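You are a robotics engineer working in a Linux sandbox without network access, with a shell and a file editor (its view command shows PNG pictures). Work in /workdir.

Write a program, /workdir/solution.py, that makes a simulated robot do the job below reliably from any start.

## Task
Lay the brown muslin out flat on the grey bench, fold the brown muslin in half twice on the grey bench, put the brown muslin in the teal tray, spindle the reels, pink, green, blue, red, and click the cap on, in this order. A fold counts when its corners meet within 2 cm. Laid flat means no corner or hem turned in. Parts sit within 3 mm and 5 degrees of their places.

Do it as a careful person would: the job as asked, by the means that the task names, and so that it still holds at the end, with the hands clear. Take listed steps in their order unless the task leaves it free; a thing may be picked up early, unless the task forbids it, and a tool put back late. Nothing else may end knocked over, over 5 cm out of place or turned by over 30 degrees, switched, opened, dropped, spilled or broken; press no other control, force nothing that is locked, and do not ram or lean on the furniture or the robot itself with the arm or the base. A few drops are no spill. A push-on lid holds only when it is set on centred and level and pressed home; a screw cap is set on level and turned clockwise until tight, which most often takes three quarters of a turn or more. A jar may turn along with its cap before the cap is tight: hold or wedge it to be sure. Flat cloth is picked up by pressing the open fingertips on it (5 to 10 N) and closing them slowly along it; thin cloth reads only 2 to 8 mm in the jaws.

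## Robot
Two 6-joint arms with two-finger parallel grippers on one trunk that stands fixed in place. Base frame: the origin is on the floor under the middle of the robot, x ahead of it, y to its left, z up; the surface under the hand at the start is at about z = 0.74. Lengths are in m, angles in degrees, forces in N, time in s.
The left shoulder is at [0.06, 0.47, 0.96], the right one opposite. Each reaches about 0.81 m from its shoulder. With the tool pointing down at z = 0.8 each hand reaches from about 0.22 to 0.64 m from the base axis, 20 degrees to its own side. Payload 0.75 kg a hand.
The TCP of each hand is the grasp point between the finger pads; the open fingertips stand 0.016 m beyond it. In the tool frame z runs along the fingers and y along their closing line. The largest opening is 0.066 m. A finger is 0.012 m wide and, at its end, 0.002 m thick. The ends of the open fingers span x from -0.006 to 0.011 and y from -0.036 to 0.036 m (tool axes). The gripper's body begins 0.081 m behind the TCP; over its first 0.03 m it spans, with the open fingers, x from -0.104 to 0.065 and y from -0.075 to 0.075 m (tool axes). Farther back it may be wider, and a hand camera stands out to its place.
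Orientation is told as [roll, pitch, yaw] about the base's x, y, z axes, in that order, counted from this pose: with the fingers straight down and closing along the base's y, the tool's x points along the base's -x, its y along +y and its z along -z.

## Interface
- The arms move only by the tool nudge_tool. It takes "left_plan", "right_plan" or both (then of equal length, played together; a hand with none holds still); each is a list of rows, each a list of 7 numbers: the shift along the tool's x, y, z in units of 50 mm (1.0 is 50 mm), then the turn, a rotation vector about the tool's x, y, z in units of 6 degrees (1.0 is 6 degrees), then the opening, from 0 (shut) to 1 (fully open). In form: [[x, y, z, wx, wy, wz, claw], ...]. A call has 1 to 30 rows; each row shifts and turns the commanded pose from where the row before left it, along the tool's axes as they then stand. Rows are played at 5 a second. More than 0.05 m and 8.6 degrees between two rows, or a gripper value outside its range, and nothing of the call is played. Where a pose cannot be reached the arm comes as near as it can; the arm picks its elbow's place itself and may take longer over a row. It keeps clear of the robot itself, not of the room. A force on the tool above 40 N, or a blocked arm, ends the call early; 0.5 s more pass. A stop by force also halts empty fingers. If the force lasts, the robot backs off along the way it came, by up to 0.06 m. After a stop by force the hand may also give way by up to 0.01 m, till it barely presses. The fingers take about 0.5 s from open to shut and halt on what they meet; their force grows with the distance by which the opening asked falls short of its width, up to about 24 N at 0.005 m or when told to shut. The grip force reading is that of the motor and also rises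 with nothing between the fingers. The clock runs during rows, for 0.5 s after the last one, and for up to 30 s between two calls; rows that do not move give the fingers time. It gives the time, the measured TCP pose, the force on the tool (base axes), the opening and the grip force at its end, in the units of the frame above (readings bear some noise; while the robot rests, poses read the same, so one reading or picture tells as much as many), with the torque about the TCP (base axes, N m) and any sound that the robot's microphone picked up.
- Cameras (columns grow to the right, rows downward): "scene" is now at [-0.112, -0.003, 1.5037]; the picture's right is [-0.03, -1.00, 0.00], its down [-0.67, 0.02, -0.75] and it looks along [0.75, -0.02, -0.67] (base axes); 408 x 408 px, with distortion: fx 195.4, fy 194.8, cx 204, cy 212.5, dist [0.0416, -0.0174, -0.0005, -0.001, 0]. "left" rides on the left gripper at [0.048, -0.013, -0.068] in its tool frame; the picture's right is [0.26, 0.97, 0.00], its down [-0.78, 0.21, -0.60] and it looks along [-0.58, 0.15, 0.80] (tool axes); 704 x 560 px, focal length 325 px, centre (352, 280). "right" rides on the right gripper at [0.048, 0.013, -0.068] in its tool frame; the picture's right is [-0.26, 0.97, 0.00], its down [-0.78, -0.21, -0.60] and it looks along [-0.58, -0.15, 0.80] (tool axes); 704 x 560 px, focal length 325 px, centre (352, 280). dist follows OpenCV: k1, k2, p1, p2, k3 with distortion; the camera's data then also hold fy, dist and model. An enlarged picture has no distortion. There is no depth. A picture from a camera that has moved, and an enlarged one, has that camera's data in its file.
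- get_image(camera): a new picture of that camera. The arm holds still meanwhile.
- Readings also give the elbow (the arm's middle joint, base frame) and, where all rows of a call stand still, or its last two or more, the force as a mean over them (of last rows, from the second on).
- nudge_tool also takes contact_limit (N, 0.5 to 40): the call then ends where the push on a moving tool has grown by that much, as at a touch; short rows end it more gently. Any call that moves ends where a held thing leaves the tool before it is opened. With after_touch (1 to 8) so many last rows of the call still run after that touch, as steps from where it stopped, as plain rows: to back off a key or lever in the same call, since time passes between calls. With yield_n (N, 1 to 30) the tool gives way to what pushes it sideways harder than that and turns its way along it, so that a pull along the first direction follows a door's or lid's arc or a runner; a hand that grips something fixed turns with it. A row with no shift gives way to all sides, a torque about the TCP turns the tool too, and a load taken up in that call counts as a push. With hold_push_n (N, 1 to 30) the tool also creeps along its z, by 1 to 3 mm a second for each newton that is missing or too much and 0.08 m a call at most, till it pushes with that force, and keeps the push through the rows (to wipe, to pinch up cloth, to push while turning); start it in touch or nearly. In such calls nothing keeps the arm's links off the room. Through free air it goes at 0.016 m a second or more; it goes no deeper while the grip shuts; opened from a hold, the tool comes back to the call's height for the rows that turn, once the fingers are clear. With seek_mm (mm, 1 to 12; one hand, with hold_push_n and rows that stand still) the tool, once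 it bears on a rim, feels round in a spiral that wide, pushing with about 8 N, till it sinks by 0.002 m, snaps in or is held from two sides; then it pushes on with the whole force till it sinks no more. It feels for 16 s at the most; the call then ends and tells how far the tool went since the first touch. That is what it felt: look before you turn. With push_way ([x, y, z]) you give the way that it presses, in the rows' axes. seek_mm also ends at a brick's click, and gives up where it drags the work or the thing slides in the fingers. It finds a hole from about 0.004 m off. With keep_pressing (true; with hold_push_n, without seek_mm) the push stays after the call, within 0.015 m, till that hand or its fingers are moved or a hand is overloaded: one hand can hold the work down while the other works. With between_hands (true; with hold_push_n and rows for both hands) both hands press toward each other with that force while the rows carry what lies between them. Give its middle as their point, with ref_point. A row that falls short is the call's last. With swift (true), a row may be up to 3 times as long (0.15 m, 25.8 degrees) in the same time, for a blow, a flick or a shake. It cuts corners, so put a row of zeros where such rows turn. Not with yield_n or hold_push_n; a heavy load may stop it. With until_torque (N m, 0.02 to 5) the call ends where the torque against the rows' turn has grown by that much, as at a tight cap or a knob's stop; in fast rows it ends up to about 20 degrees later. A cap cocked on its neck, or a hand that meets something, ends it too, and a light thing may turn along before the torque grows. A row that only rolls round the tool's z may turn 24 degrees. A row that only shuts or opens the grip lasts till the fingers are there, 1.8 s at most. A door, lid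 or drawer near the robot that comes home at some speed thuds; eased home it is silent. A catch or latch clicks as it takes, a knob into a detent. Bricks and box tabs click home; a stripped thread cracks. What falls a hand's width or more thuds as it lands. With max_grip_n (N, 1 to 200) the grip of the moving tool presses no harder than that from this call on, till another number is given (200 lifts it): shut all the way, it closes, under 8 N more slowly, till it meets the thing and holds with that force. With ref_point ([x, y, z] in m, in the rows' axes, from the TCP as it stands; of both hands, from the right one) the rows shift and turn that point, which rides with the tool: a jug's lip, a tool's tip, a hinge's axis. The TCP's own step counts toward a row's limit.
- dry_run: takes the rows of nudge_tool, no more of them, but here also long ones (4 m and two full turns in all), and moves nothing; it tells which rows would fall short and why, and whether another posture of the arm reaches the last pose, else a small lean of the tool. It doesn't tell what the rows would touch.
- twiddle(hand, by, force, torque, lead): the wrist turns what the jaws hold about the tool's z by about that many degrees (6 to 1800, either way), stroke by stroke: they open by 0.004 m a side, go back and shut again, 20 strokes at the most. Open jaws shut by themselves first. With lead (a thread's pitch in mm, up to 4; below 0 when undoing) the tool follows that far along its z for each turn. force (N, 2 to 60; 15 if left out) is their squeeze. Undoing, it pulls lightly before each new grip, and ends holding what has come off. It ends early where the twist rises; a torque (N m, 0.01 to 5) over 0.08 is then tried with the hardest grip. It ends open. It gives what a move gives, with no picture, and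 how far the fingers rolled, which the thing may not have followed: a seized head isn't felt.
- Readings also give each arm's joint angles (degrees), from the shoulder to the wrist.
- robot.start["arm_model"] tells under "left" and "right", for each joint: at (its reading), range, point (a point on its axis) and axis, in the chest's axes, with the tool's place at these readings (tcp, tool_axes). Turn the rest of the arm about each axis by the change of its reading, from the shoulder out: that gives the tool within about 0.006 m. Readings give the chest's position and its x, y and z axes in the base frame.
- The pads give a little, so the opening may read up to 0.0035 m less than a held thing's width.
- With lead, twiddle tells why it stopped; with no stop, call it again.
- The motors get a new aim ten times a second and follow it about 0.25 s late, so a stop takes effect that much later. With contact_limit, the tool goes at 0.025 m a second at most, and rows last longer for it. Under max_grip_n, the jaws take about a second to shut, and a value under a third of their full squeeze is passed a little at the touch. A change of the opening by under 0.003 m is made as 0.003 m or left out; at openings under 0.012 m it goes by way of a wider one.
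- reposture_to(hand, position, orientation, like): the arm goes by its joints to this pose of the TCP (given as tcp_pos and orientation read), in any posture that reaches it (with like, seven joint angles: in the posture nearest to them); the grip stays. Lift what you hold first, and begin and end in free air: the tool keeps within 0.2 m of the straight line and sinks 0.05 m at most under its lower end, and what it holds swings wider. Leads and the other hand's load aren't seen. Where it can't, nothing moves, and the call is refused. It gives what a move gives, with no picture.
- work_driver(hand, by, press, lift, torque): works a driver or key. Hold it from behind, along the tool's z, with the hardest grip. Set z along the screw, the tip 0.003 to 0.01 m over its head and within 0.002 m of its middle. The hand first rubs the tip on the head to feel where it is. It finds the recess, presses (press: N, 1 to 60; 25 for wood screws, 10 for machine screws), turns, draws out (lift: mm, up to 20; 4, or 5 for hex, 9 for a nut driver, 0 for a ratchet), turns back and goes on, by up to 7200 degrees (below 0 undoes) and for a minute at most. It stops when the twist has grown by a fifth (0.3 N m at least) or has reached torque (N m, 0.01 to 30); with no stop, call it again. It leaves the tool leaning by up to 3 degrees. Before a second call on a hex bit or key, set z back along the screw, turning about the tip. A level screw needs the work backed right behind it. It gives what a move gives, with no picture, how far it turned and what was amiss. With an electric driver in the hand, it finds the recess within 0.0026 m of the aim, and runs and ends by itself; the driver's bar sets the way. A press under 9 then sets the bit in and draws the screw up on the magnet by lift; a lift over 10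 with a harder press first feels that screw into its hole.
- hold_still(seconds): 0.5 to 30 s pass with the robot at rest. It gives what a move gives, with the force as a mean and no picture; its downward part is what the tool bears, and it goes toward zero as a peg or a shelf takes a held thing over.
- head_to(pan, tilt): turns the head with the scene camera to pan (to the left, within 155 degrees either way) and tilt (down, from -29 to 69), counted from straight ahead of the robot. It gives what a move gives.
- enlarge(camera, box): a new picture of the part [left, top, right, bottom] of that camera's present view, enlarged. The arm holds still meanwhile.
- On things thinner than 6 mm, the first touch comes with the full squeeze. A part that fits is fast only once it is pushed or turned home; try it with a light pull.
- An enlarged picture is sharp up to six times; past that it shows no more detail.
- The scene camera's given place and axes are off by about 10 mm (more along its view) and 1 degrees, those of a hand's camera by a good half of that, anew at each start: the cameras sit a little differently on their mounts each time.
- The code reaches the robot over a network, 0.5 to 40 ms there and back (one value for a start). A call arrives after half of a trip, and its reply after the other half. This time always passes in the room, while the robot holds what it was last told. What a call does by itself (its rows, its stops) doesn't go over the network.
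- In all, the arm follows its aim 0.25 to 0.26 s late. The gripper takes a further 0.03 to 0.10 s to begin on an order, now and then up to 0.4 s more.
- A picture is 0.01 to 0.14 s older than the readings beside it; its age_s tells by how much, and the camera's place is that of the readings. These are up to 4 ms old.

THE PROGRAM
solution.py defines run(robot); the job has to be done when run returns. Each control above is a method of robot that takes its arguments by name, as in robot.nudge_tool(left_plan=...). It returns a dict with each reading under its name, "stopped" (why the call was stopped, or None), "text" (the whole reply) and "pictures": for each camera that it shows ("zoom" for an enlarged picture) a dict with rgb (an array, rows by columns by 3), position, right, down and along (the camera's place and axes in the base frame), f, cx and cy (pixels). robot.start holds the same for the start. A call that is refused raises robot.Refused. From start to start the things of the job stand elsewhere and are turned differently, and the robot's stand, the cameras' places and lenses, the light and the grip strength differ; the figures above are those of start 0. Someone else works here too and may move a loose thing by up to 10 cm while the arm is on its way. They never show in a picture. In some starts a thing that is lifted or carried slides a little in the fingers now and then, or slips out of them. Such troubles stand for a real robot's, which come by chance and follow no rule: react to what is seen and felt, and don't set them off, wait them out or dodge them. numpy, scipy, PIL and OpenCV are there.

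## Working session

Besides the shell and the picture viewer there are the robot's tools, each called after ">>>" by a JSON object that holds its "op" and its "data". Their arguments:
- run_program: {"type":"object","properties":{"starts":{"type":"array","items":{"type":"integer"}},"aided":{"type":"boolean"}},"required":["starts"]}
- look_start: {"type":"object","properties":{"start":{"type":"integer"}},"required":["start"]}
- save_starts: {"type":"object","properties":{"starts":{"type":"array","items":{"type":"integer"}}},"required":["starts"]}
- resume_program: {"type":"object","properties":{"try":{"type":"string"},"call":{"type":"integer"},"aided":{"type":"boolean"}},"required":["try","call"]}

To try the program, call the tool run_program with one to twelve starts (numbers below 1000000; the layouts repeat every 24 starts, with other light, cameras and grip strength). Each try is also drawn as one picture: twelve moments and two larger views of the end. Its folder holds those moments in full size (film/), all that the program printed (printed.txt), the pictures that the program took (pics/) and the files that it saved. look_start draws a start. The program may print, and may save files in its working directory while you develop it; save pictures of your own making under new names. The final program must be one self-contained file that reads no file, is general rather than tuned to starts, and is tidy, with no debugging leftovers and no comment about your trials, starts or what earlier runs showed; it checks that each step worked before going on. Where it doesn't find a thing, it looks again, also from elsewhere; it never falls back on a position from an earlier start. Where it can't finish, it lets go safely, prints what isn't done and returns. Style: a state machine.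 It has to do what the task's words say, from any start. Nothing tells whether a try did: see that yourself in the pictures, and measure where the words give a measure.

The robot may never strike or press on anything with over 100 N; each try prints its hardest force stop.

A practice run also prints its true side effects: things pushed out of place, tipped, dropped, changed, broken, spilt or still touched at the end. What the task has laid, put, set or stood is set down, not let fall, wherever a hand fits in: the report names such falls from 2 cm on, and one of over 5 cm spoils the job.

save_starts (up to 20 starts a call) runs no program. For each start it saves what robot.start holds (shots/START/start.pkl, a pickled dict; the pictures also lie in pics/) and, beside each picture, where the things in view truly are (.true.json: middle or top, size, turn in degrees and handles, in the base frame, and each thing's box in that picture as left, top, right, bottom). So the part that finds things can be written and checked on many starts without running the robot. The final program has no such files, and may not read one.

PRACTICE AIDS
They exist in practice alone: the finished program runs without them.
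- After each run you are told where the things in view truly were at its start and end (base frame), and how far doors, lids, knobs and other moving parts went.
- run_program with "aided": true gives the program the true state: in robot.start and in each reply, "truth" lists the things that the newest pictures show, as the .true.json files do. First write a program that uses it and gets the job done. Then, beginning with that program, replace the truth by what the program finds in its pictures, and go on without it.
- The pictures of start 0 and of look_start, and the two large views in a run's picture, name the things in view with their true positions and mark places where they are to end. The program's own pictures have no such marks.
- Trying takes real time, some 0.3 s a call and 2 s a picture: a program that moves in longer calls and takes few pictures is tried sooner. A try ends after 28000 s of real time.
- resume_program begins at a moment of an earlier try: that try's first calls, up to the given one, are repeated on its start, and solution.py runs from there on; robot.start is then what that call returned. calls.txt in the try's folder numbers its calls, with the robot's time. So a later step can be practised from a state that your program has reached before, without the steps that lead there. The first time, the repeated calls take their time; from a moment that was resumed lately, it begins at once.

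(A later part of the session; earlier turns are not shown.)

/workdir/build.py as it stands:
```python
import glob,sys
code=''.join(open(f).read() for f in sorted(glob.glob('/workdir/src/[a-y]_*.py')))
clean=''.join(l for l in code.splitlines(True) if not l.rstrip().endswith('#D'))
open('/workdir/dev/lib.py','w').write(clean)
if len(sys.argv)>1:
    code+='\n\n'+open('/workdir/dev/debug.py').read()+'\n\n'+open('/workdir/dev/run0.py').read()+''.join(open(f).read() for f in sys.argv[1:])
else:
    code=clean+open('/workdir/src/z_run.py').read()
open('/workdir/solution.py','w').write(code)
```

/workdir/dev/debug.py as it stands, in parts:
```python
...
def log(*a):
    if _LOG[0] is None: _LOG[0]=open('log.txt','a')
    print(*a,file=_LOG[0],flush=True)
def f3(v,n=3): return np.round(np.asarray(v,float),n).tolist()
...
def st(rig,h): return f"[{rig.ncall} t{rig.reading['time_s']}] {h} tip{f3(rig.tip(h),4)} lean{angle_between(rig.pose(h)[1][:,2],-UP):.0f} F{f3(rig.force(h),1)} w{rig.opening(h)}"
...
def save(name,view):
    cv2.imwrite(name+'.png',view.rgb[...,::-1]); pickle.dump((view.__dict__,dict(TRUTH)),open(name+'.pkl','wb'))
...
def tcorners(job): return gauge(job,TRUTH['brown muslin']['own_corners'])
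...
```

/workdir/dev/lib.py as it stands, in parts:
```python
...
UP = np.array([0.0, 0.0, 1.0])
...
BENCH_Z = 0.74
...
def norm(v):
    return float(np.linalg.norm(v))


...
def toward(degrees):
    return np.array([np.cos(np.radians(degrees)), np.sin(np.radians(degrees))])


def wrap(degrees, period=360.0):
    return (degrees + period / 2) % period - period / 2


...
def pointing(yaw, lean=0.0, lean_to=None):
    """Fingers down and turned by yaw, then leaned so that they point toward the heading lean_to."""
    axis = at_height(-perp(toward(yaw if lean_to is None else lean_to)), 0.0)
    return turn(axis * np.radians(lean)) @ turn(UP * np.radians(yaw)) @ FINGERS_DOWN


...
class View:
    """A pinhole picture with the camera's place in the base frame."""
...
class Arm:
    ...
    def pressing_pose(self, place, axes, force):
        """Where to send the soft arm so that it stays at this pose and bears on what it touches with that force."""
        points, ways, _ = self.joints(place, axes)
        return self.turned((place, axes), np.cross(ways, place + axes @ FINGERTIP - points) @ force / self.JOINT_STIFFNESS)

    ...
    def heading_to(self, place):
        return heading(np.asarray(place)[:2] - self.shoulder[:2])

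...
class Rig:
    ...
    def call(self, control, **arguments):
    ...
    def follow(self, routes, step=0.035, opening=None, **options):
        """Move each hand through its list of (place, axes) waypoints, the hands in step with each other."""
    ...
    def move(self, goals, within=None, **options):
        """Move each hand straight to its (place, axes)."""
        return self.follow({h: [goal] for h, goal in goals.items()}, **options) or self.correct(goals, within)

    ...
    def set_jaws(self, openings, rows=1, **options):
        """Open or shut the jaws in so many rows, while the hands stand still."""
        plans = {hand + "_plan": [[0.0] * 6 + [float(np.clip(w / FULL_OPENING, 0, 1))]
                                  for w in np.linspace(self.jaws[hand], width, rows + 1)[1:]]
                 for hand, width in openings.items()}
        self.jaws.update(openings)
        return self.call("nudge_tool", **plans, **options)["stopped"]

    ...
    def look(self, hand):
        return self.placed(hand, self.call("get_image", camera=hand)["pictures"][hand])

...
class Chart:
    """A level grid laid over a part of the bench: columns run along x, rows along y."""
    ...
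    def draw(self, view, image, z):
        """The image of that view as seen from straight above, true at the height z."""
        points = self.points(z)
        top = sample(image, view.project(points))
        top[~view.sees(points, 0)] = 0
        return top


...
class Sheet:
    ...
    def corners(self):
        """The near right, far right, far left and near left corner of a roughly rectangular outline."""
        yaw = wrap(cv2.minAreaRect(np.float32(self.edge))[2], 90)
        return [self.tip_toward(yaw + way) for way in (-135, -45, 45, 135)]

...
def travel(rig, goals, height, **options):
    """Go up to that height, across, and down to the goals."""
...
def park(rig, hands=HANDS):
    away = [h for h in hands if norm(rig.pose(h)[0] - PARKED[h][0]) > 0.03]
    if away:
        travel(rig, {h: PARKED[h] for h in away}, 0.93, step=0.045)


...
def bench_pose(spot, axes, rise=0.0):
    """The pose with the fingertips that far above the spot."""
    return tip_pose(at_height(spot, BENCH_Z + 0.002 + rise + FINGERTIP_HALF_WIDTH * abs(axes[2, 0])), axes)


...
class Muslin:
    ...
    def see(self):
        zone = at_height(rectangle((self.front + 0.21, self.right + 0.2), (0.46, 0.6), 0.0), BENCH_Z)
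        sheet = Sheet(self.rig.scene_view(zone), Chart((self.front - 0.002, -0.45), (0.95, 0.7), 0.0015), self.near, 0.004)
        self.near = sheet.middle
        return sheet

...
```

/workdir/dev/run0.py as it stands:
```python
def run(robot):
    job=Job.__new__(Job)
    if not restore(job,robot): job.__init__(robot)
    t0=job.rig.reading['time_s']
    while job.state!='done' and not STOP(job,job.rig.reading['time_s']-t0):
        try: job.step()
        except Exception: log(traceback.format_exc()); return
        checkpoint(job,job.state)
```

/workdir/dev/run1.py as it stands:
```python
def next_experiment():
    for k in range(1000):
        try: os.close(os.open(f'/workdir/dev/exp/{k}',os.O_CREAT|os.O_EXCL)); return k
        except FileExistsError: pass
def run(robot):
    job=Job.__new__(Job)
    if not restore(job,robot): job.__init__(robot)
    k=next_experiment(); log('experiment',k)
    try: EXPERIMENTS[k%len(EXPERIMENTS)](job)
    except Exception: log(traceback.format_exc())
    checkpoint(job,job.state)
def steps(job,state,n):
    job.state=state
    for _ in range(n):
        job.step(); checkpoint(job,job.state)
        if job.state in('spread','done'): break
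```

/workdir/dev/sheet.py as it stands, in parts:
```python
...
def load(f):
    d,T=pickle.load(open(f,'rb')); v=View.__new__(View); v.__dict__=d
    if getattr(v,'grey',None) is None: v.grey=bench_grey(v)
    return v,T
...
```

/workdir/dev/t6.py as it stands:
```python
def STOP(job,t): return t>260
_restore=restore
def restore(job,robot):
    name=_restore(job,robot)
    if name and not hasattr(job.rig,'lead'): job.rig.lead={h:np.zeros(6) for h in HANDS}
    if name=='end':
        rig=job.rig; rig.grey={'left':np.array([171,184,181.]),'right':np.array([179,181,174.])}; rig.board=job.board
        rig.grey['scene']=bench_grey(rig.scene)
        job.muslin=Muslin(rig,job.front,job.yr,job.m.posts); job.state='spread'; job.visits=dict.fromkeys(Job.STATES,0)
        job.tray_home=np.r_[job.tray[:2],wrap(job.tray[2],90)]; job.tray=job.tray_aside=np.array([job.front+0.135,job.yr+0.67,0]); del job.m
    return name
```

>>> {"op": "run_program", "data": {"starts": [0,1,2,3,5,7,12,20], "aided": true}}

```text
start 0: the program ran to its end; ended at 539 s after 338 calls; force stops 1, the hardest at 40 N; side effects: ck tray was pushed out of place; picture: runs/110_start0/film.png
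truly, at the start (base frame, m): brown muslin middle [0.532, -0.039, 0.761], its own corners [[0.489, -0.046, 0.741], [0.537, -0.135, 0.744], [0.537, 0.036, 0.764], [0.536, 0.086, 0.741]], 18% lying open; grey bench top [0.68, 0.035, 0.74], turned -90.0 degrees; tray top [0.504, 0.28, 0.745], turned -84.0 degrees; pink lace reel middle [0.429, -0.33, 0.76], turned 25.0 degrees; green lace reel middle [0.359, -0.155, 0.756], turned -7.0 degrees; blue lace reel middle [0.46, -0.222, 0.76], turned -90.0 degrees; red lace reel middle [0.305, -0.319, 0.756], turned -143.0 degrees; wooden end cap middle [0.639, -0.286, 0.748], turned 97.0 degrees; small project board middle [0.47, -0.27, 0.744], turned -90.0 degrees; teal tray middle [0.504, 0.28, 0.755], turned -84.0 degrees; reel spindle middle [0.56, -0.245, 0.805], turned -90.0 degrees
truly, at the end (base frame, m): brown muslin middle [0.506, 0.084, 0.744], its own corners [[0.368, -0.049, 0.741], [0.507, -0.075, 0.754], [0.413, 0.208, 0.747], [0.478, 0.265, 0.741]], 53% lying open; grey bench top [0.68, 0.035, 0.74], turned -90.0 degrees; tray top [0.417, 0.574, 0.745], turned -89.0 degrees; pink lace reel middle [0.429, -0.33, 0.76], turned 25.0 degrees; green lace reel middle [0.359, -0.155, 0.756], turned -7.0 degrees; blue lace reel middle [0.46, -0.222, 0.76], turned -90.0 degrees; red lace reel middle [0.305, -0.319, 0.756], turned -143.0 degrees; teal tray middle [0.417, 0.574, 0.755], turned -89.0 degrees; small project board middle [0.47, -0.27, 0.744], turned -90.0 degrees; reel spindle middle [0.56, -0.245, 0.805], turned -90.0 degrees; yellow t-shirt middle [0.643, 0.549, 0.772], its own corners (two of the hem, then the upper outer ends) [[0.564, 0.545, 0.741], [0.636, 0.553, 0.741], [0.692, 0.451, 0.741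], [0.588, 0.626, 0.741]], the middle of its top edge [0.727, 0.527, 0.745], 20% lying open

start 1: the program ran to its end; ended at 528 s after 333 calls; force stops 0; side effects: ck tray was pushed out of place; picture: runs/110_start1/film.png
truly, at the start (base frame, m): brown muslin middle [0.48, 0.016, 0.76], its own corners [[0.443, -0.01, 0.741], [0.496, -0.1, 0.745], [0.476, 0.095, 0.772], [0.447, 0.132, 0.742]], 20% lying open; grey bench top [0.68, 0.035, 0.74], turned -90.0 degrees; tray top [0.506, 0.293, 0.745], turned -91.0 degrees; pink lace reel middle [0.473, -0.341, 0.76], turned 76.0 degrees; green lace reel middle [0.354, -0.195, 0.76], turned -47.0 degrees; blue lace reel middle [0.304, -0.316, 0.756], turned -174.0 degrees; red lace reel middle [0.383, -0.383, 0.756], turned 93.0 degrees; wooden end cap middle [0.519, -0.163, 0.751], turned 178.0 degrees; small project board middle [0.47, -0.27, 0.744], turned -90.0 degrees; reel spindle middle [0.56, -0.245, 0.805], turned -90.0 degrees; teal tray middle [0.506, 0.293, 0.755], turned -91.0 degrees
truly, at the end (base frame, m): brown muslin middle [0.492, 0.111, 0.742], its own corners [[0.328, 0.293, 0.743], [0.32, -0.052, 0.741], [0.656, -0.07, 0.745], [0.652, 0.279, 0.762]], 94% lying open; grey bench top [0.68, 0.035, 0.74], turned -90.0 degrees; tray top [0.414, 0.576, 0.745], turned -89.0 degrees; pink lace reel middle [0.473, -0.341, 0.76], turned 76.0 degrees; green lace reel middle [0.354, -0.195, 0.76], turned -47.0 degrees; blue lace reel middle [0.304, -0.316, 0.756], turned -174.0 degrees; red lace reel middle [0.383, -0.383, 0.756], turned 93.0 degrees; wooden end cap middle [0.519, -0.163, 0.751], turned 178.0 degrees; teal tray middle [0.414, 0.576, 0.755], turned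 -89.0 degrees; small project board middle [0.47, -0.27, 0.744], turned -90.0 degrees; reel spindle middle [0.56, -0.245, 0.805], turned -90.0 degrees; yellow t-shirt middle [0.643, 0.549, 0.772], its own corners (two of the hem, then the upper outer ends) [[0.564, 0.545, 0.741], [0.636, 0.553, 0.741], [0.692, 0.451, 0.741], [0.588, 0.626, 0.741]], the middle of its top edge [0.727, 0.527, 0.745], 20% lying open

start 2: the program ran to its end; ended at 523 s after 315 calls; force stops 1, the hardest at 40 N; side effects: ck tray was pushed out of place; picture: runs/110_start2/film.png
truly, at the start (base frame, m): brown muslin middle [0.5, 0.065, 0.762], its own corners [[0.459, 0.047, 0.741], [0.488, -0.045, 0.751], [0.482, 0.107, 0.779], [0.511, 0.212, 0.774]], 21% lying open; grey bench top [0.63, 0.085, 0.74], turned -90.0 degrees; tray top [0.396, 0.291, 0.745], turned -95.0 degrees; pink lace reel middle [0.44, -0.332, 0.757], turned -127.0 degrees; green lace reel middle [0.287, -0.113, 0.757], turned -53.0 degrees; blue lace reel middle [0.394, -0.2, 0.76], turned -176.0 degrees; red lace reel middle [0.303, -0.245, 0.76], turned 113.0 degrees; wooden end cap middle [0.625, -0.27, 0.751], turned -59.0 degrees; small project board middle [0.42, -0.22, 0.744], turned -90.0 degrees; reel spindle middle [0.51, -0.195, 0.805], turned -90.0 degrees; teal tray middle [0.396, 0.291, 0.755], turned -95.0 degrees
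truly, at the end (base frame, m): brown muslin middle [0.457, 0.113, 0.742], its own corners [[0.282, -0.061, 0.747], [0.625, -0.051, 0.744], [0.605, 0.277, 0.759], [0.287, 0.294, 0.741]], 95% lying open; grey bench top [0.63, 0.085, 0.74], turned -90.0 degrees; tray top [0.371, 0.621, 0.745], turned -90.0 degrees; pink lace reel middle [0.44, -0.332, 0.757], turned -127.0 degrees; green lace reel middle [0.287, -0.113, 0.757], turned -53.0 degrees; blue lace reel middle [0.394, -0.2, 0.76], turned -176.0 degrees; red lace reel middle [0.303, -0.245, 0.76], turned 113.0 degrees; teal tray middle [0.371, 0.621, 0.755], turned -90.0 degrees; small project board middle [0.42, -0.22, 0.744], turned -90.0 degrees; reel spindle middle [0.51, -0.195, 0.805], turned -90.0 degrees; yellow t-shirt middle [0.593, 0.609, 0.77], its own corners (two of the hem, then the upper outer ends) [[0.513, 0.597, 0.742], [0.586, 0.604, 0.741], [0.642, 0.501, 0.741], [0.549, 0.695, 0.741]], the middle of its top edge [0.677, 0.577, 0.745], 21% lying open

start 3: the program ran to its end; ended at 557 s after 354 calls; force stops 3, the hardest at 54 N; side effects: ck tray was pushed out of place; picture: runs/110_start3/film.png
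truly, at the start (base frame, m): brown muslin middle [0.53, 0.102, 0.764], its own corners [[0.491, 0.093, 0.741], [0.502, 0.006, 0.745], [0.496, 0.15, 0.789], [0.52, 0.244, 0.746]], 19% lying open; tray top [0.429, 0.311, 0.745], turned -101.0 degrees; pink lace reel middle [0.403, -0.218, 0.76], turned -4.0 degrees; green lace reel middle [0.301, -0.189, 0.76], turned -166.0 degrees; blue lace reel middle [0.389, -0.111, 0.757], turned -77.0 degrees; red lace reel middle [0.415, -0.324, 0.757], turned 7.0 degrees; wooden end cap middle [0.52, -0.285, 0.757], turned -90.0 degrees; small project board middle [0.42, -0.22, 0.744], turned -90.0 degrees; reel spindle middle [0.51, -0.195, 0.805], turned -90.0 degrees; teal tray middle [0.429, 0.311, 0.755], turned -101.0 degrees
truly, at the end (base frame, m): brown muslin middle [0.465, 0.146, 0.753], its own corners [[0.549, 0.265, 0.765], [0.353, 0.295, 0.766], [0.271, 0.004, 0.747], [0.613, -0.015, 0.756]], 68% lying open; grey bench top [0.63, 0.085, 0.74], turned -90.0 degrees; tray top [0.494, 0.253, 0.745], turned -66.0 degrees; pink lace reel middle [0.403, -0.218, 0.76], turned -4.0 degrees; green lace reel middle [0.301, -0.189, 0.76], turned -166.0 degrees; blue lace reel middle [0.389, -0.111, 0.757], turned -77.0 degrees; red lace reel middle [0.415, -0.324, 0.757], turned 7.0 degrees; small project board middle [0.42, -0.22, 0.744], turned -90.0 degrees; reel spindle middle [0.51, -0.195, 0.805], turned -90.0 degrees; yellow t-shirt middle [0.593, 0.6, 0.772], its own corners (two of the hem, then the upper outer ends) [[0.514, 0.595, 0.741], [0.586, 0.603, 0.741], [0.642, 0.501, 0.741], [0.538, 0.676, 0.741]], the middle of its top edge [0.677, 0.577, 0.745], 20% lying open; teal tray middle [0.494, 0.253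, 0.755], turned -66.0 degrees

start 5: the program ran to its end; ended at 545 s after 356 calls; force stops 0; side effects: ck tray was pushed out of place; picture: runs/110_start5/film.png
truly, at the start (base frame, m): brown muslin middle [0.541, 0.033, 0.766], its own corners [[0.498, 0.031, 0.741], [0.522, -0.075, 0.743], [0.528, 0.096, 0.784], [0.606, 0.15, 0.741]], 18% lying open; tray top [0.406, 0.294, 0.745], turned -93.0 degrees; pink lace reel middle [0.419, -0.328, 0.757], turned -125.0 degrees; green lace reel middle [0.293, -0.109, 0.756], turned -21.0 degrees; blue lace reel middle [0.497, -0.281, 0.76], turned -89.0 degrees; red lace reel middle [0.326, -0.219, 0.76], turned 47.0 degrees; wooden end cap middle [0.431, -0.112, 0.751], turned -144.0 degrees; teal tray middle [0.406, 0.294, 0.755], turned -93.0 degrees; small project board middle [0.42, -0.22, 0.744], turned -90.0 degrees; reel spindle middle [0.51, -0.195, 0.805], turned -90.0 degrees
truly, at the end (base frame, m): brown muslin middle [0.455, 0.135, 0.743], its own corners [[0.293, 0.205, 0.741], [0.285, -0.03, 0.752], [0.575, -0.032, 0.745], [0.6, 0.272, 0.767]], 77% lying open; grey bench top [0.63, 0.085, 0.74], turned -90.0 degrees; tray top [0.369, 0.616, 0.745], turned -90.0 degrees; pink lace reel middle [0.419, -0.328, 0.757], turned -125.0 degrees; green lace reel middle [0.293, -0.109, 0.756], turned -21.0 degrees; blue lace reel middle [0.497, -0.281, 0.76], turned -89.0 degrees; red lace reel middle [0.326, -0.219, 0.76], turned 47.0 degrees; wooden end cap middle [0.431, -0.112, 0.751], turned -144.0 degrees; teal tray middle [0.369, 0.616, 0.755], turned -90.0 degrees; small project board middle [0.42, -0.22, 0.744], turned -90.0 degrees; reel spindle middle [0.51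, -0.195, 0.805], turned -90.0 degrees; yellow t-shirt middle [0.594, 0.608, 0.77], its own corners (two of the hem, then the upper outer ends) [[0.513, 0.596, 0.742], [0.586, 0.603, 0.741], [0.642, 0.501, 0.741], [0.549, 0.694, 0.741]], the middle of its top edge [0.677, 0.577, 0.745], 21% lying open

start 7: the program ran to its end; ended at 545 s after 311 calls; force stops 0; side effects: ck tray was pushed out of place; picture: runs/110_start7/film.png
truly, at the start (base frame, m): brown muslin middle [0.558, -0.026, 0.764], its own corners [[0.521, -0.032, 0.741], [0.589, -0.116, 0.747], [0.533, 0.034, 0.784], [0.508, 0.091, 0.741]], 18% lying open; grey bench top [0.68, 0.035, 0.74], turned -90.0 degrees; tray top [0.477, 0.278, 0.745], turned -99.0 degrees; pink lace reel middle [0.453, -0.347, 0.76], turned 80.0 degrees; green lace reel middle [0.328, -0.155, 0.756], turned -33.0 degrees; blue lace reel middle [0.612, -0.324, 0.76], turned 91.0 degrees; red lace reel middle [0.31, -0.372, 0.757], turned 111.0 degrees; wooden end cap middle [0.449, -0.158, 0.748], turned -96.0 degrees; small project board middle [0.47, -0.27, 0.744], turned -90.0 degrees; reel spindle middle [0.56, -0.245, 0.805], turned -90.0 degrees; teal tray middle [0.477, 0.278, 0.755], turned -99.0 degrees
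truly, at the end (base frame, m): brown muslin middle [0.508, 0.118, 0.742], its own corners [[0.625, -0.059, 0.753], [0.331, -0.052, 0.741], [0.344, 0.295, 0.75], [0.646, 0.269, 0.741]], 90% lying open; grey bench top [0.68, 0.035, 0.74], turned -90.0 degrees; tray top [0.417, 0.576, 0.745], turned -90.0 degrees; pink lace reel middle [0.453, -0.347, 0.76], turned 80.0 degrees; green lace reel middle [0.328, -0.155, 0.756], turned -33.0 degrees; blue lace reel middle [0.612, -0.324, 0.76], turned 91.0 degrees; red lace reel middle [0.31, -0.372, 0.757], turned 111.0 degrees; wooden end cap middle [0.449, -0.158, 0.748], turned -96.0 degrees; teal tray middle [0.417, 0.576, 0.755], turned -90.0 degrees; small project board middle [0.47, -0.27, 0.744], turned -90.0 degrees; reel spindle middle [0.56, -0.245, 0.805], turned -90.0 degrees; yellow t-shirt middle [0.643, 0.551, 0.772], its own corners (two of the hem, then the upper outer ends) [[0.565, 0.546, 0.741], [0.636, 0.553, 0.741], [0.692, 0.451, 0.741], [0.589, 0.628, 0.741]], the middle of its top edge [0.727, 0.527, 0.745], 20% lying open

start 12: the program ran to its end; ended at 545 s after 335 calls; force stops 0; side effects: ck tray was pushed out of place; picture: runs/110_start12/film.png
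truly, at the start (base frame, m): brown muslin middle [0.494, 0.033, 0.765], its own corners [[0.455, 0.028, 0.743], [0.511, -0.055, 0.751], [0.499, 0.109, 0.772], [0.479, 0.162, 0.741]], 17% lying open; grey bench top [0.63, 0.085, 0.74], turned -90.0 degrees; tray top [0.469, 0.299, 0.745], turned -88.0 degrees; pink lace reel middle [0.295, -0.105, 0.756], turned 167.0 degrees; green lace reel middle [0.37, -0.334, 0.756], turned 179.0 degrees; blue lace reel middle [0.344, -0.193, 0.76], turned -66.0 degrees; red lace reel middle [0.32, -0.268, 0.76], turned -90.0 degrees; wooden end cap middle [0.37, -0.09, 0.749], turned -159.0 degrees; small project board middle [0.42, -0.22, 0.744], turned -90.0 degrees; reel spindle middle [0.51, -0.195, 0.805], turned -90.0 degrees; teal tray middle [0.469, 0.299, 0.755], turned -88.0 degrees
truly, at the end (base frame, m): brown muslin middle [0.446, 0.114, 0.742], its own corners [[0.279, -0.069, 0.745], [0.582, -0.032, 0.749], [0.566, 0.294, 0.747], [0.27, 0.28, 0.748]], 91% lying open; grey bench top [0.63, 0.085, 0.74], turned -90.0 degrees; tray top [0.369, 0.625, 0.745], turned -89.0 degrees; pink lace reel middle [0.295, -0.105, 0.756], turned 167.0 degrees; green lace reel middle [0.37, -0.334, 0.756], turned 179.0 degrees; blue lace reel middle [0.344, -0.193, 0.76], turned -66.0 degrees; red lace reel middle [0.32, -0.268, 0.76], turned -90.0 degrees; wooden end cap middle [0.389, -0.092, 0.749], turned -133.0 degrees; teal tray middle [0.369, 0.625, 0.755], turned -89.0 degrees; small project board middle [0.42, -0.22, 0.744], turned -90.0 degrees; reel spindle middle [0.51, -0.195, 0.805], turned -90.0 degrees; yellow t-shirt middle [0.595, 0.611, 0.769], its own corners (two of the hem, then the upper outer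 ends) [[0.514, 0.598, 0.742], [0.586, 0.603, 0.741], [0.642, 0.501, 0.741], [0.556, 0.703, 0.741]], the middle of its top edge [0.677, 0.576, 0.745], 21% lying open

start 20: the program ran to its end; ended at 524 s after 309 calls; force stops 0; side effects: ck tray was pushed out of place; picture: runs/110_start20/film.png
truly, at the start (base frame, m): brown muslin middle [0.53, 0.101, 0.764], its own corners [[0.493, 0.093, 0.741], [0.552, -0.003, 0.757], [0.513, 0.171, 0.765], [0.495, 0.212, 0.775]], 17% lying open; tray top [0.447, 0.331, 0.745], turned -82.0 degrees; pink lace reel middle [0.407, -0.306, 0.76], turned -104.0 degrees; green lace reel middle [0.397, -0.206, 0.76], turned -52.0 degrees; blue lace reel middle [0.404, -0.112, 0.757], turned -173.0 degrees; red lace reel middle [0.307, -0.249, 0.76], turned 153.0 degrees; wooden end cap middle [0.603, -0.273, 0.749], turned 30.0 degrees; small project board middle [0.42, -0.22, 0.744], turned -90.0 degrees; reel spindle middle [0.51, -0.195, 0.805], turned -90.0 degrees; teal tray middle [0.447, 0.331, 0.755], turned -82.0 degrees
truly, at the end (base frame, m): brown muslin middle [0.45, 0.14, 0.743], its own corners [[0.292, 0.331, 0.749], [0.281, -0.013, 0.757], [0.621, -0.039, 0.754], [0.558, 0.288, 0.763]], 88% lying open; grey bench top [0.63, 0.085, 0.74], turned -90.0 degrees; tray top [0.366, 0.616, 0.745], turned -90.0 degrees; pink lace reel middle [0.407, -0.306, 0.76], turned -104.0 degrees; green lace reel middle [0.397, -0.206, 0.76], turned -52.0 degrees; blue lace reel middle [0.404, -0.112, 0.757], turned -173.0 degrees; red lace reel middle [0.307, -0.249, 0.76], turned 153.0 degrees; teal tray middle [0.366, 0.616, 0.755], turned -90.0 degrees; small project board middle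 [0.42, -0.22, 0.744], turned -90.0 degrees; reel spindle middle [0.51, -0.195, 0.805], turned -90.0 degrees; yellow t-shirt middle [0.593, 0.599, 0.772], its own corners (two of the hem, then the upper outer ends) [[0.514, 0.595, 0.741], [0.586, 0.603, 0.741], [0.642, 0.501, 0.741], [0.538, 0.676, 0.741]], the middle of its top edge [0.677, 0.577, 0.745], 20% lying open
```

```bash
cd /workdir; for d in $(ls -d runs/*/ | tail -8); do echo $d $(awk '{printf "%s@%d ",$2,$3}' $d/ck.txt); grep -h "TROUBLE\|Traceback\|Error\|folded\|laid\|once \[\|^home" $d/log.txt | cut -c1-130; done
```

```text
runs/110_start0/ move_tray_aside@67 move_tray_aside@94 spread@94 spread@156 spread@218 spread@267 spread@329 spread@374 spread@416 fold_once@416 gripped@447 fold_twice@465 spread@466 spread@539
   once [5.0, -6.0, -12.0] [31.0, 6.0, -4.0] low [0.299, -0.12] [0.274, 0.226] top 0.758
   folded 1 [-12.0, -1.0, 17.0, -6.0] 1.06
TROUBLE fold_twice the corners of the first fold do not meet
runs/110_start1/ move_tray_aside@65 move_tray_aside@91 spread@91 spread@155 spread@205 spread@249 spread@295 spread@336 spread@379 spread@441 spread@485 spread@527
runs/110_start12/ move_tray_aside@66 move_tray_aside@90 spread@90 spread@157 spread@202 spread@273 spread@335 spread@397 spread@441 spread@485 spread@545
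TROUBLE spread the fingers did not catch the muslin
runs/110_start2/ move_tray_aside@66 move_tray_aside@91 spread@91 spread@153 spread@201 spread@254 spread@301 spread@363 spread@416 spread@476 spread@523
runs/110_start20/ move_tray_aside@66 move_tray_aside@89 spread@89 spread@149 spread@194 spread@254 spread@308 spread@350 spread@413 spread@474 spread@524
TROUBLE spread the muslin slipped out of the fingers
runs/110_start3/ move_tray_aside@67 move_tray_aside@93 spread@93 spread@163 spread@217 spread@281 spread@337 spread@366 spread@428 spread@450 spread@498 spread@510 spread@557
TROUBLE spread a hand did not get down to the muslin
TROUBLE spread a hand did not get down to the muslin
TROUBLE spread a hand did not get down to the muslin
runs/110_start5/ move_tray_aside@65 move_tray_aside@92 move_tray_aside@105 spread@105 spread@170 spread@220 spread@262 spread@309 spread@354 spread@403 spread@450 spread@498 spread@545
runs/110_start7/ move_tray_aside@65 move_tray_aside@91 spread@91 spread@152 spread@196 spread@257 spread@317 spread@372 spread@443 spread@499 spread@544
```

```bash
cd /workdir && cat dev/mont.py; cat > dev/crop.py <<'E'
import sys,pickle,glob,os,numpy as np,cv2
exec(open('/workdir/dev/lib.py').read())
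rows=[]
cell=float(os.environ.get('CELL',0.003))
for d in sys.argv[1:]:
    row=[]
    for f in sorted(glob.glob(d+'/s[0-9]*.pkl')):
        D,T=pickle.load(open(f,'rb')); v=View.__new__(View); v.__dict__=D
        ch=Chart((0.2,-0.15),(0.75,0.42),cell)
        im=np.ascontiguousarray(ch.draw(v,v.rgb,BENCH_Z).transpose(1,0,2)[::-1,::-1,::-1])
        cv2.putText(im,d.rstrip('/').split('start')[-1]+':'+os.path.basename(f)[1:4],(2,11),0,0.4,(0,0,255),1); row.append(im)
    rows.append(row)
n=int(os.environ.get('N',max(map(len,rows))))
rows=[r[i:i+n] for r in rows for i in range(0,len(r),n)]
cv2.imwrite('/workdir/view/a.png',np.vstack([np.hstack(r+[np.zeros_like(r[0])]*(n-len(r))) for r in rows]))
E
export OMP_NUM_THREADS=1; CELL=0.0035 python dev/crop.py runs/110_start{0,1,2,3,5,7,12,20}; python -c "
import cv2;print(cv2.imread('view/a.png').shape)"
```

```text
import sys,glob
from PIL import Image,ImageDraw
# usage: mont.py out cols height files...
out,cols,h=sys.argv[1],int(sys.argv[2]),int(sys.argv[3]); fs=sys.argv[4:]
import os; fs=[f for f in fs if os.path.exists(f)]
ims=[Image.open(f).convert('RGB') for f in fs]
ims=[i.resize((int(i.width*h/i.height),h),Image.BICUBIC) for i in ims]
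rows=[ims[i:i+cols] for i in range(0,len(ims),cols)]
W=Image.new('RGB',(max(sum(i.width for i in r) for r in rows),h*len(rows)))
d=ImageDraw.Draw(W);k=0
for j,r in enumerate(rows):
    x=0
    for i in r:
        W.paste(i,(x,j*h)); d.text((x+3,j*h+2),fs[k].split('/')[-1][:-4],fill=(255,255,0)); x+=i.width;k+=1
W.save(out)
(1272, 2952, 3)
```

View /workdir/view/a.png

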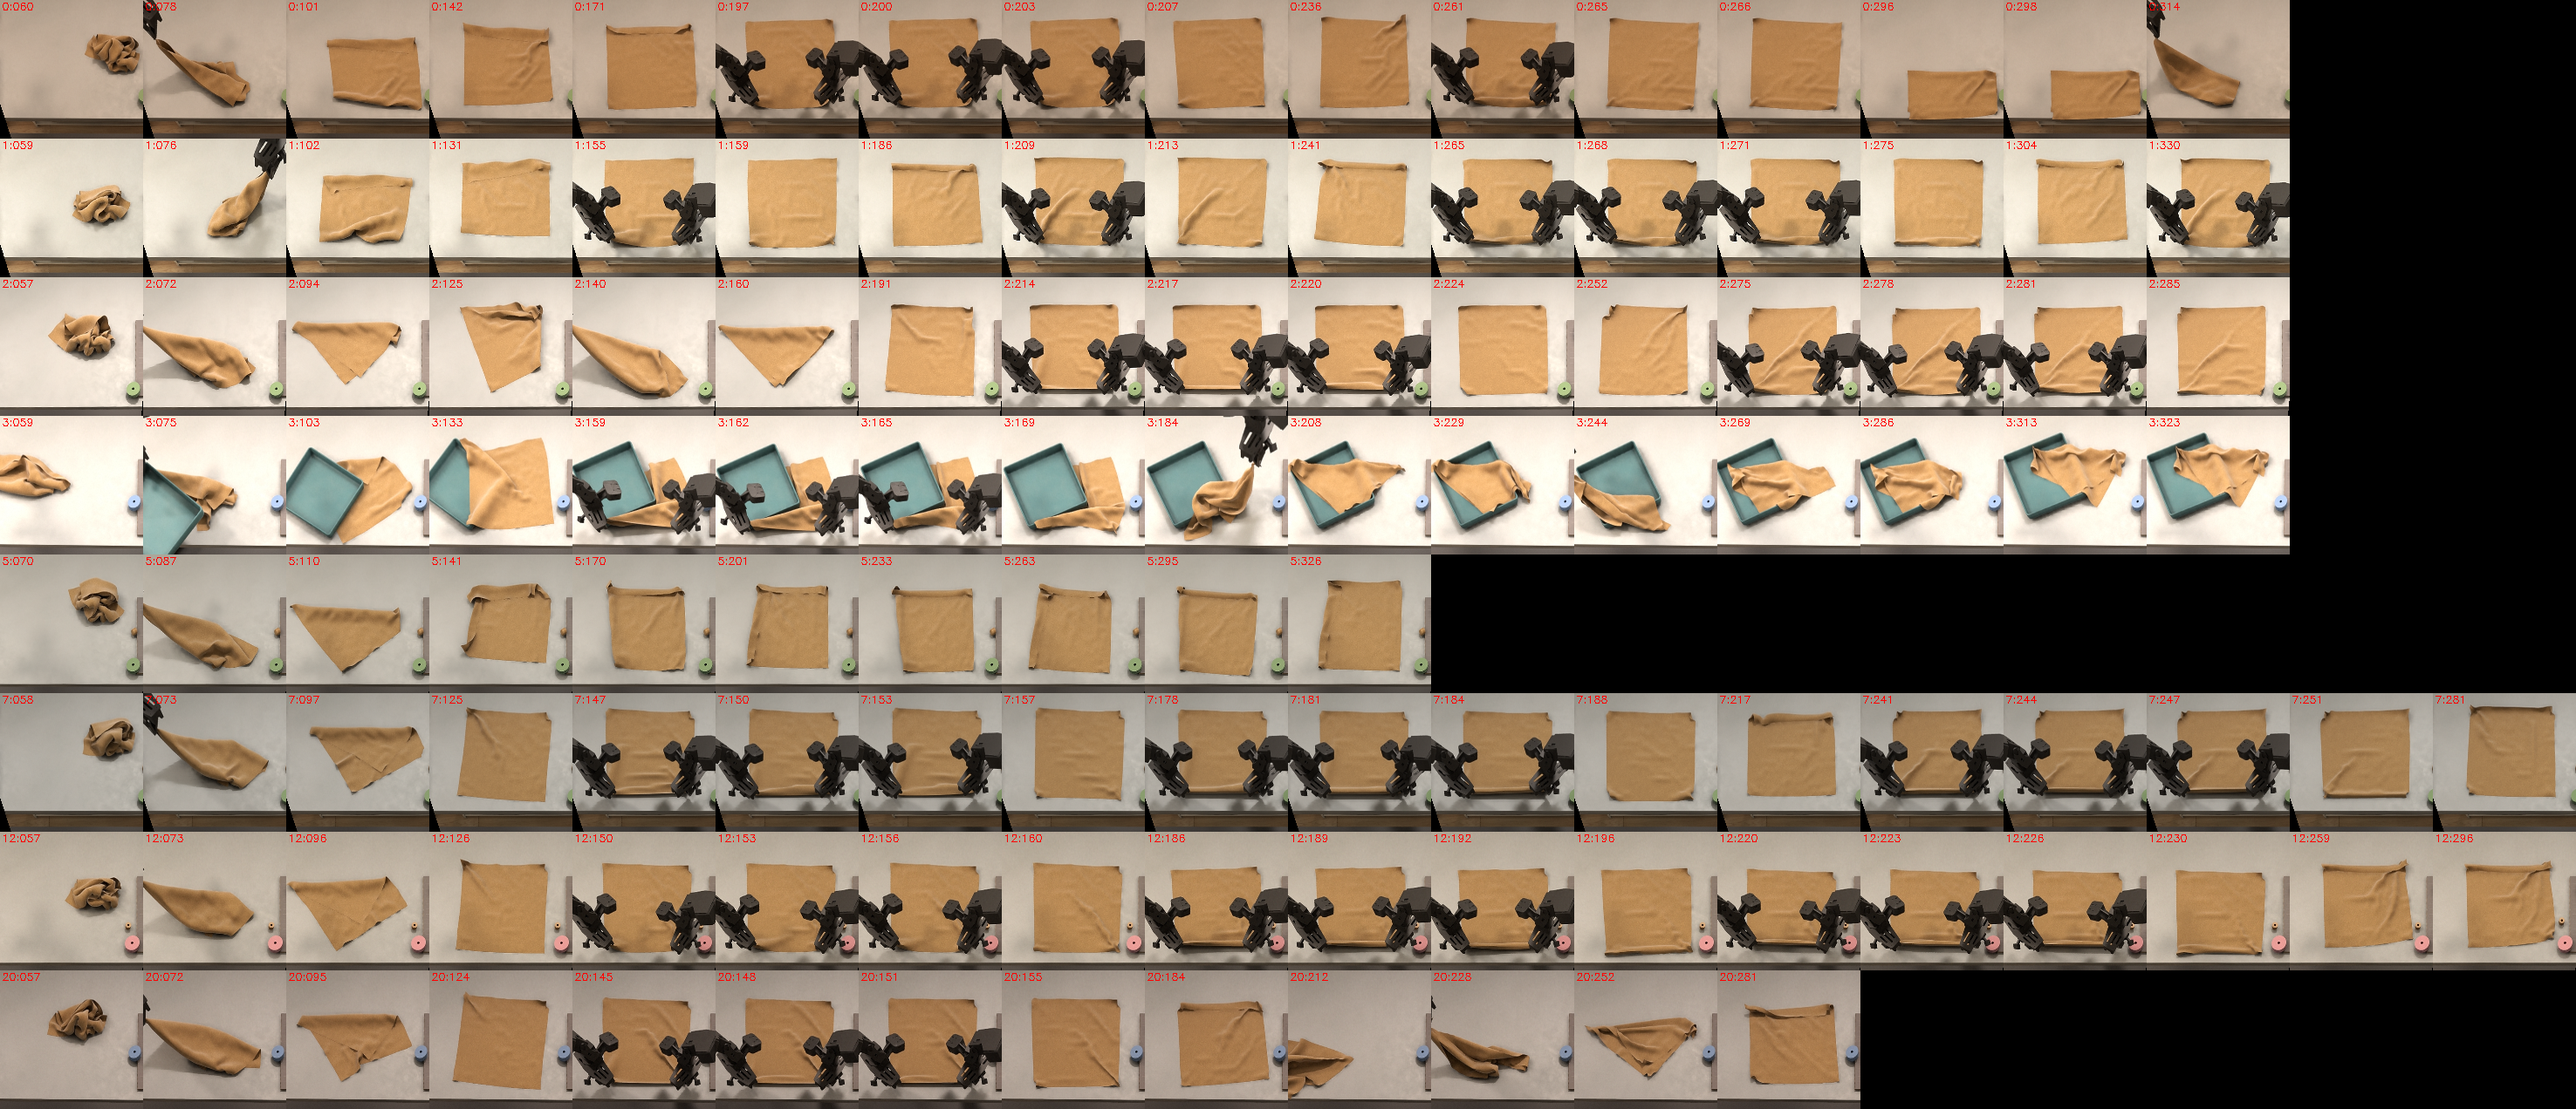

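```bash
cd /workdir && cat > dev/crop2.py <<'E'
import sys,pickle,glob,os,numpy as np,cv2
exec(open('/workdir/dev/lib.py').read())
ims=[]
cell=float(os.environ.get('CELL',0.001)); run=sys.argv[1]
for a in sys.argv[2:]:
    s,n=a.split(':'); f=f'/workdir/runs/{run}_start{s}/s{n}.pkl'
    D,T=pickle.load(open(f,'rb')); v=View.__new__(View); v.__dict__=D
    c=np.array(T['brown muslin']['centre'][:2]) if 'brown muslin' in T else np.array([0.47,0.1])
    ch=Chart(c-0.215,c+0.215,cell); ch.shape=(int(0.43/cell),)*2
    im=np.ascontiguousarray(ch.draw(v,v.rgb,BENCH_Z).transpose(1,0,2)[::-1,::-1,::-1])
    cv2.putText(im,a,(2,14),0,0.5,(0,0,255),1); ims.append(im)
n=int(os.environ.get('N',4))
cv2.imwrite('/workdir/view/a.png',np.vstack([np.hstack((ims[i:i+n]+[np.zeros_like(ims[0])]*n)[:n]) for i in range(0,len(ims),n)]))
E
export OMP_NUM_THREADS=1; python dev/crop2.py 110 7:125 7:157 12:126 12:160 20:124 20:155 2:191 2:224 1:131 1:159 0:207 0:265; grep -A1 "^s125\|^s157" runs/110_start7/log.txt;  grep -A1 "^s126\|^s160" runs/110_start12/log.txt; grep -A1 "^s124\|^s155" runs/110_start20/log.txt; grep -A1 "^s207\|^s265" runs/110_start0/log.txt
```

```text
s125 share 0.96 (0.319,-0.041 a94 c1.0 b1.6) (0.674,-0.042 a117 c2.5 b0.8) (0.691,0.271 a78 c2.1 b1.6) (0.345,0.308 a88 c0.7 b1.0)
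     true [[0.317, -0.043, 0.741], [0.648, -0.043, 0.747], [0.677, 0.261, 0.752], [0.343, 0.31, 0.741]] open 0.94 top 0.764
--
s157 share 0.99 (0.327,-0.052 a91 c1.2 b1.2) (0.680,-0.045 a121 c2.3 b0.5) (0.693,0.282 a88 c3.5 b7.6) (0.338,0.283 a102 c3.2 b5.2)
     true [[0.322, -0.058, 0.747], [0.656, -0.046, 0.748], [0.681, 0.279, 0.741], [0.332, 0.282, 0.741]] open 0.97 top 0.755
s126 share 0.97 (0.267,-0.039 a89 c0.9 b1.6) (0.621,-0.034 a114 c3.2 b1.4) (0.641,0.293 a58 c2.5 b2.0) (0.283,0.313 a89 c0.7 b1.4)
     true [[0.266, -0.04, 0.741], [0.597, -0.041, 0.762], [0.61, 0.283, 0.775], [0.282, 0.316, 0.741]] open 0.95 top 0.775
--
s160 share 0.97 (0.274,-0.046 a91 c3.3 b4.9) (0.613,-0.041 a116 c2.7 b0.3) (0.629,0.294 a81 c0.8 b3.1) (0.277,0.293 a91 c1.7 b1.3)
     true [[0.271, -0.054, 0.741], [0.589, -0.048, 0.763], [0.622, 0.293, 0.747], [0.274, 0.292, 0.741]] open 0.94 top 0.763
s124 share 0.98 (0.277,-0.023 a91 c0.7 b0.8) (0.627,-0.041 a117 c3.8 b0.8) (0.658,0.281 a81 c3.3 b2.4) (0.311,0.325 a89 c0.9 b0.9)
     true [[0.276, -0.025, 0.741], [0.602, -0.044, 0.759], [0.654, 0.276, 0.741], [0.311, 0.329, 0.741]] open 0.95 top 0.759
--
s155 share 0.98 (0.291,-0.045 a94 c2.1 b3.6) (0.634,-0.035 a115 c3.9 b0.2) (0.639,0.301 a84 c1.3 b6.2) (0.286,0.283 a107 c3.2 b1.1)
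     true [[0.283, -0.052, 0.748], [0.61, -0.04, 0.761], [0.633, 0.3, 0.741], [0.283, 0.282, 0.741]] open 0.96 top 0.761
s207 share 0.99 (0.329,-0.056 a92 c1.5 b1.1) (0.681,-0.039 a95 c2.5 b5.2) (0.668,0.307 a86 c0.8 b5.9) (0.331,0.284 a111 c1.4 b1.9)
     true [[0.328, -0.061, 0.741], [0.669, -0.038, 0.749], [0.663, 0.307, 0.741], [0.333, 0.286, 0.741]] open 0.97 top 0.757
--
s265 share 0.99 (0.319,-0.054 a103 c1.0 b3.6) (0.661,-0.075 a84 c1.1 b1.2) (0.680,0.276 a84 c1.9 b4.0) (0.329,0.284 a99 c2.5 b0.8)
     true [[0.656, -0.079, 0.75], [0.314, -0.046, 0.754], [0.324, 0.291, 0.749], [0.659, 0.272, 0.758]] open 0.97 top 0.758
```

View /workdir/view/a.png

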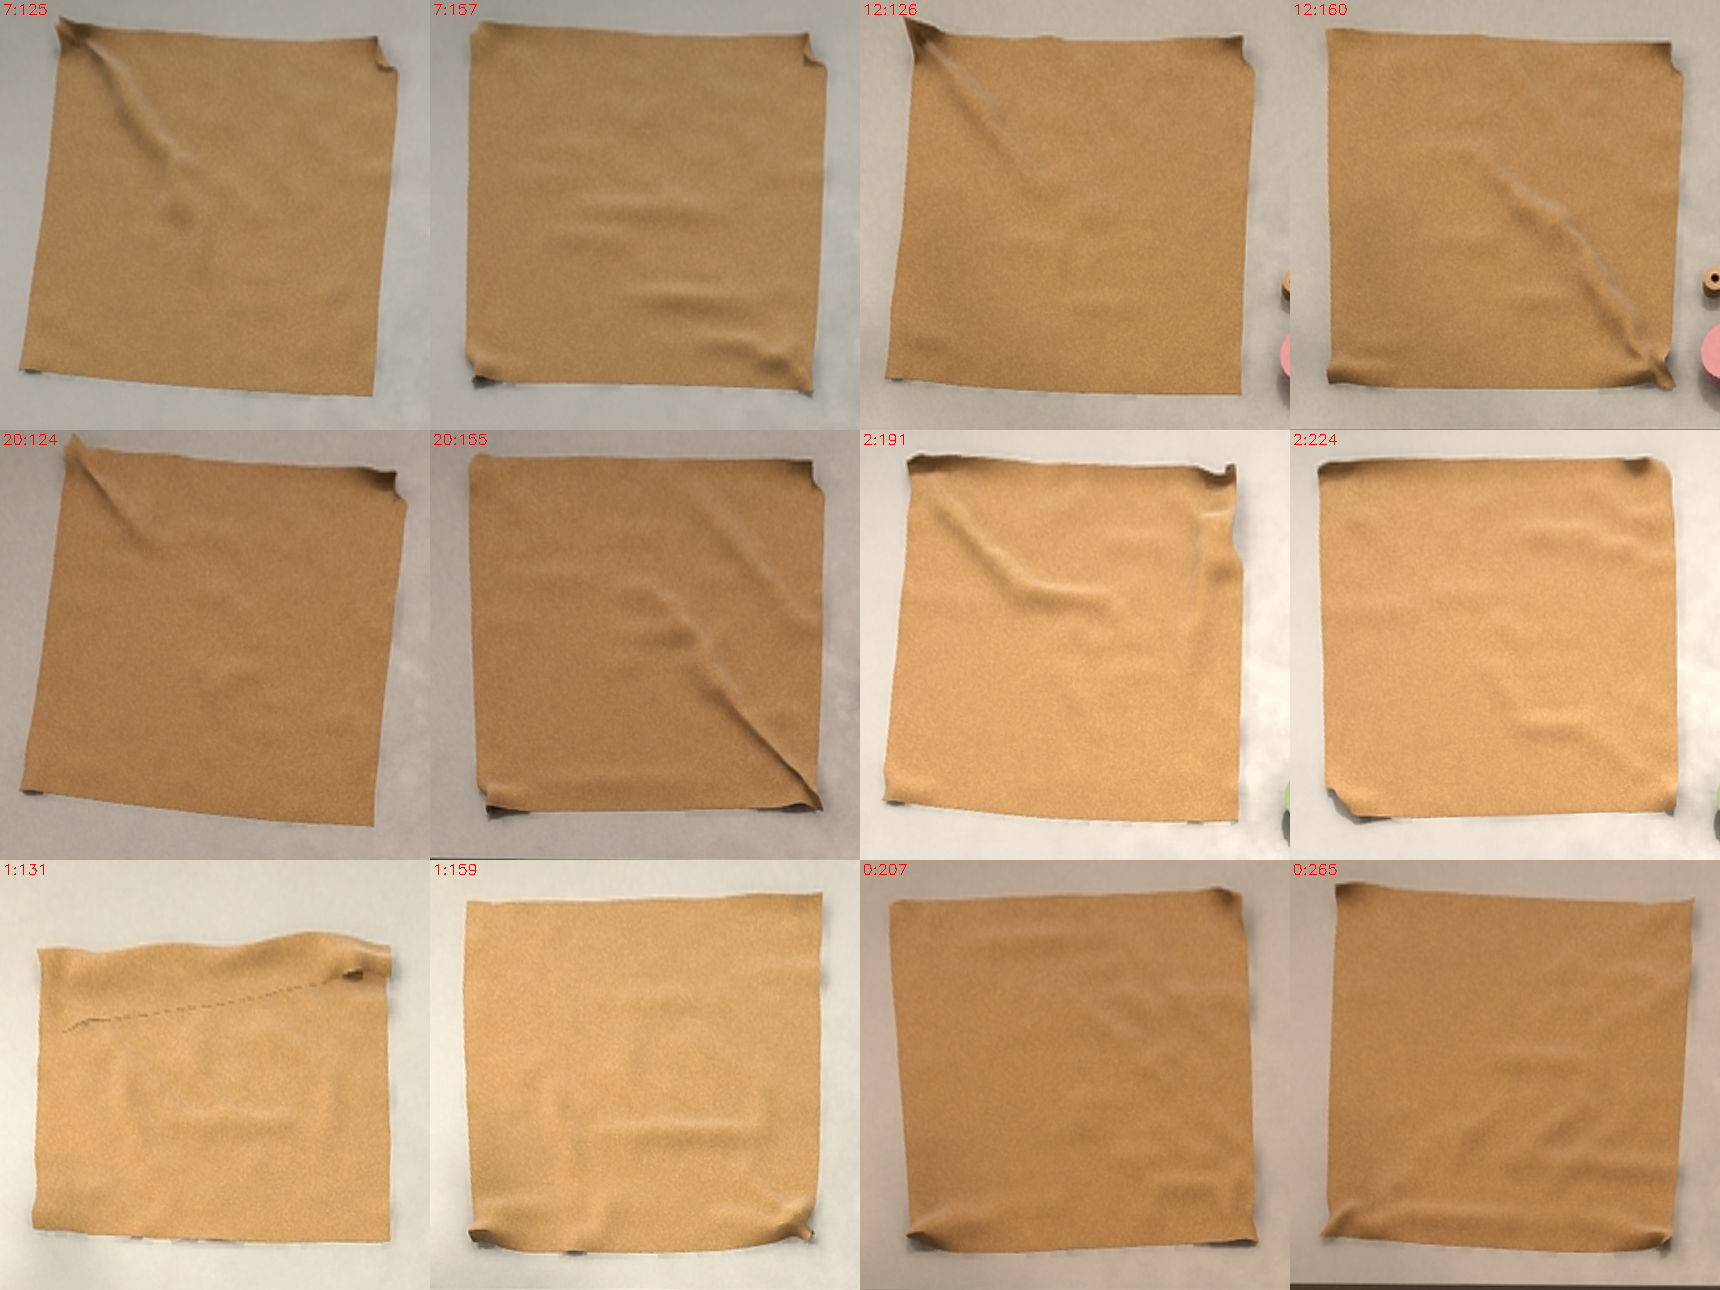

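```bash
cd /workdir && cat runs/110_start1/ck.txt | cut -c1-24 | tr '\n' ';'; grep -A1 "^s159" runs/110_start1/log.txt; cat > dev/t41.py <<'E'
exec(open('/workdir/dev/t6.py').read()); exec(open('/workdir/dev/run1.py').read())
def tc(job,tag,hand=None):
    rig=job.rig; rig.call('get_image',camera='scene'); c=tcorners(rig)
    log('  ',tag,f3(c),'sides',f3([norm(c[i]-c[(i+1)%4]) for i in range(4)]))
def sweep(job,hand,corner,way,rise,back=0.05,beyond=0.018):
    rig=job.rig; u=toward(way); yaw=wrap(way+90-rig.arms[hand].heading_to(corner),180)+rig.arms[hand].heading_to(corner)
    ax=pointing(yaw); a,b=corner-back*u,corner+beyond*u
    rig.move({hand:bench_pose(a,ax,0.03)},opening={hand:0.0})
    rig.move({hand:bench_pose(a,ax,rise)},within=0.001,step=0.01); s0=st(rig,hand)
    rig.move({hand:bench_pose(b,ax,rise)},step=0.008); log('   sweep',s0,st(rig,hand))
    rig.move({hand:bench_pose(b,ax,0.03)})
def dab(job,hand,spot,way,press=8):
    rig=job.rig; yaw=wrap(way+90-rig.arms[hand].heading_to(spot),180)+rig.arms[hand].heading_to(spot); ax=pointing(yaw)
    down=bench_pose(spot,ax); rig.move({hand:bench_pose(spot,ax,0.02)},within=0.002)
    rig.follow({hand:[down,rig.arms[hand].pressing_pose(*down,-press*UP)]},step=0.008,pressing=True)
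    rig.set_jaws({hand:0.0},rows=5); log('   dab',st(rig,hand))
    rig.follow({hand:[down,bench_pose(spot,ax,0.03)]},step=0.012)
def e1(job):
    m=job.muslin; rig=job.rig
    nr,fr,fl,nl=[t.corner for t in m.see().corners()]
    travel(rig,{'left':bench_pose(nl+(0.035,-0.035),pointing(45),0.05),'right':bench_pose(nr+(0.035,0.035),pointing(-45),0.05)},0.86)
    for h,c,way in(('left',nl,135),('right',nr,-135)):
        tc(job,'before'); save(f'g{rig.ncall:03d}',rig.look(h))
        sweep(job,h,c,way,0.001); tc(job,'swept')
    park(rig); m.see()
    travel(rig,{'left':bench_pose(nl+(0.035,-0.035),pointing(45),0.05),'right':bench_pose(nr+(0.035,0.035),pointing(-45),0.05)},0.86)
    for h,c,way in(('left',nl,135),('right',nr,-135)):
        for d in (0.02,0.008):
            dab(job,h,c-d*toward(way),way); tc(job,'dabbed')
    park(rig); m.see()
EXPERIMENTS=[e1]
E
rm -f dev/exp/*; python build.py dev/t41.py
```

```text
45 move_tray_aside 65.5 ;57 move_tray_aside 91.5 ;58 spread 91.5 0.3116 0.;101 spread 155.6 0.3111 ;130 spread 205.5 0.3099 ;158 spread 249.8 0.3127 ;185 spread 295.3 0.3105 ;212 spread 336.2 0.3118 ;240 spread 379.2 0.3102 ;274 spread 441.9 0.3119 ;303 spread 485.1 0.3106 ;333 spread 527.5 0.3118 ;s159 share 0.98 (0.335,-0.048 a119 c2.5 b5.4) (0.671,-0.064 a90 c1.0 b1.1) (0.663,0.289 a93 c1.8 b1.4) (0.331,0.283 a107 c3.1 b2.0)
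     true [[0.668, 0.288, 0.741], [0.665, -0.065, 0.751], [0.331, -0.053, 0.756], [0.328, 0.284, 0.741]] open 0.96 top 0.756
```

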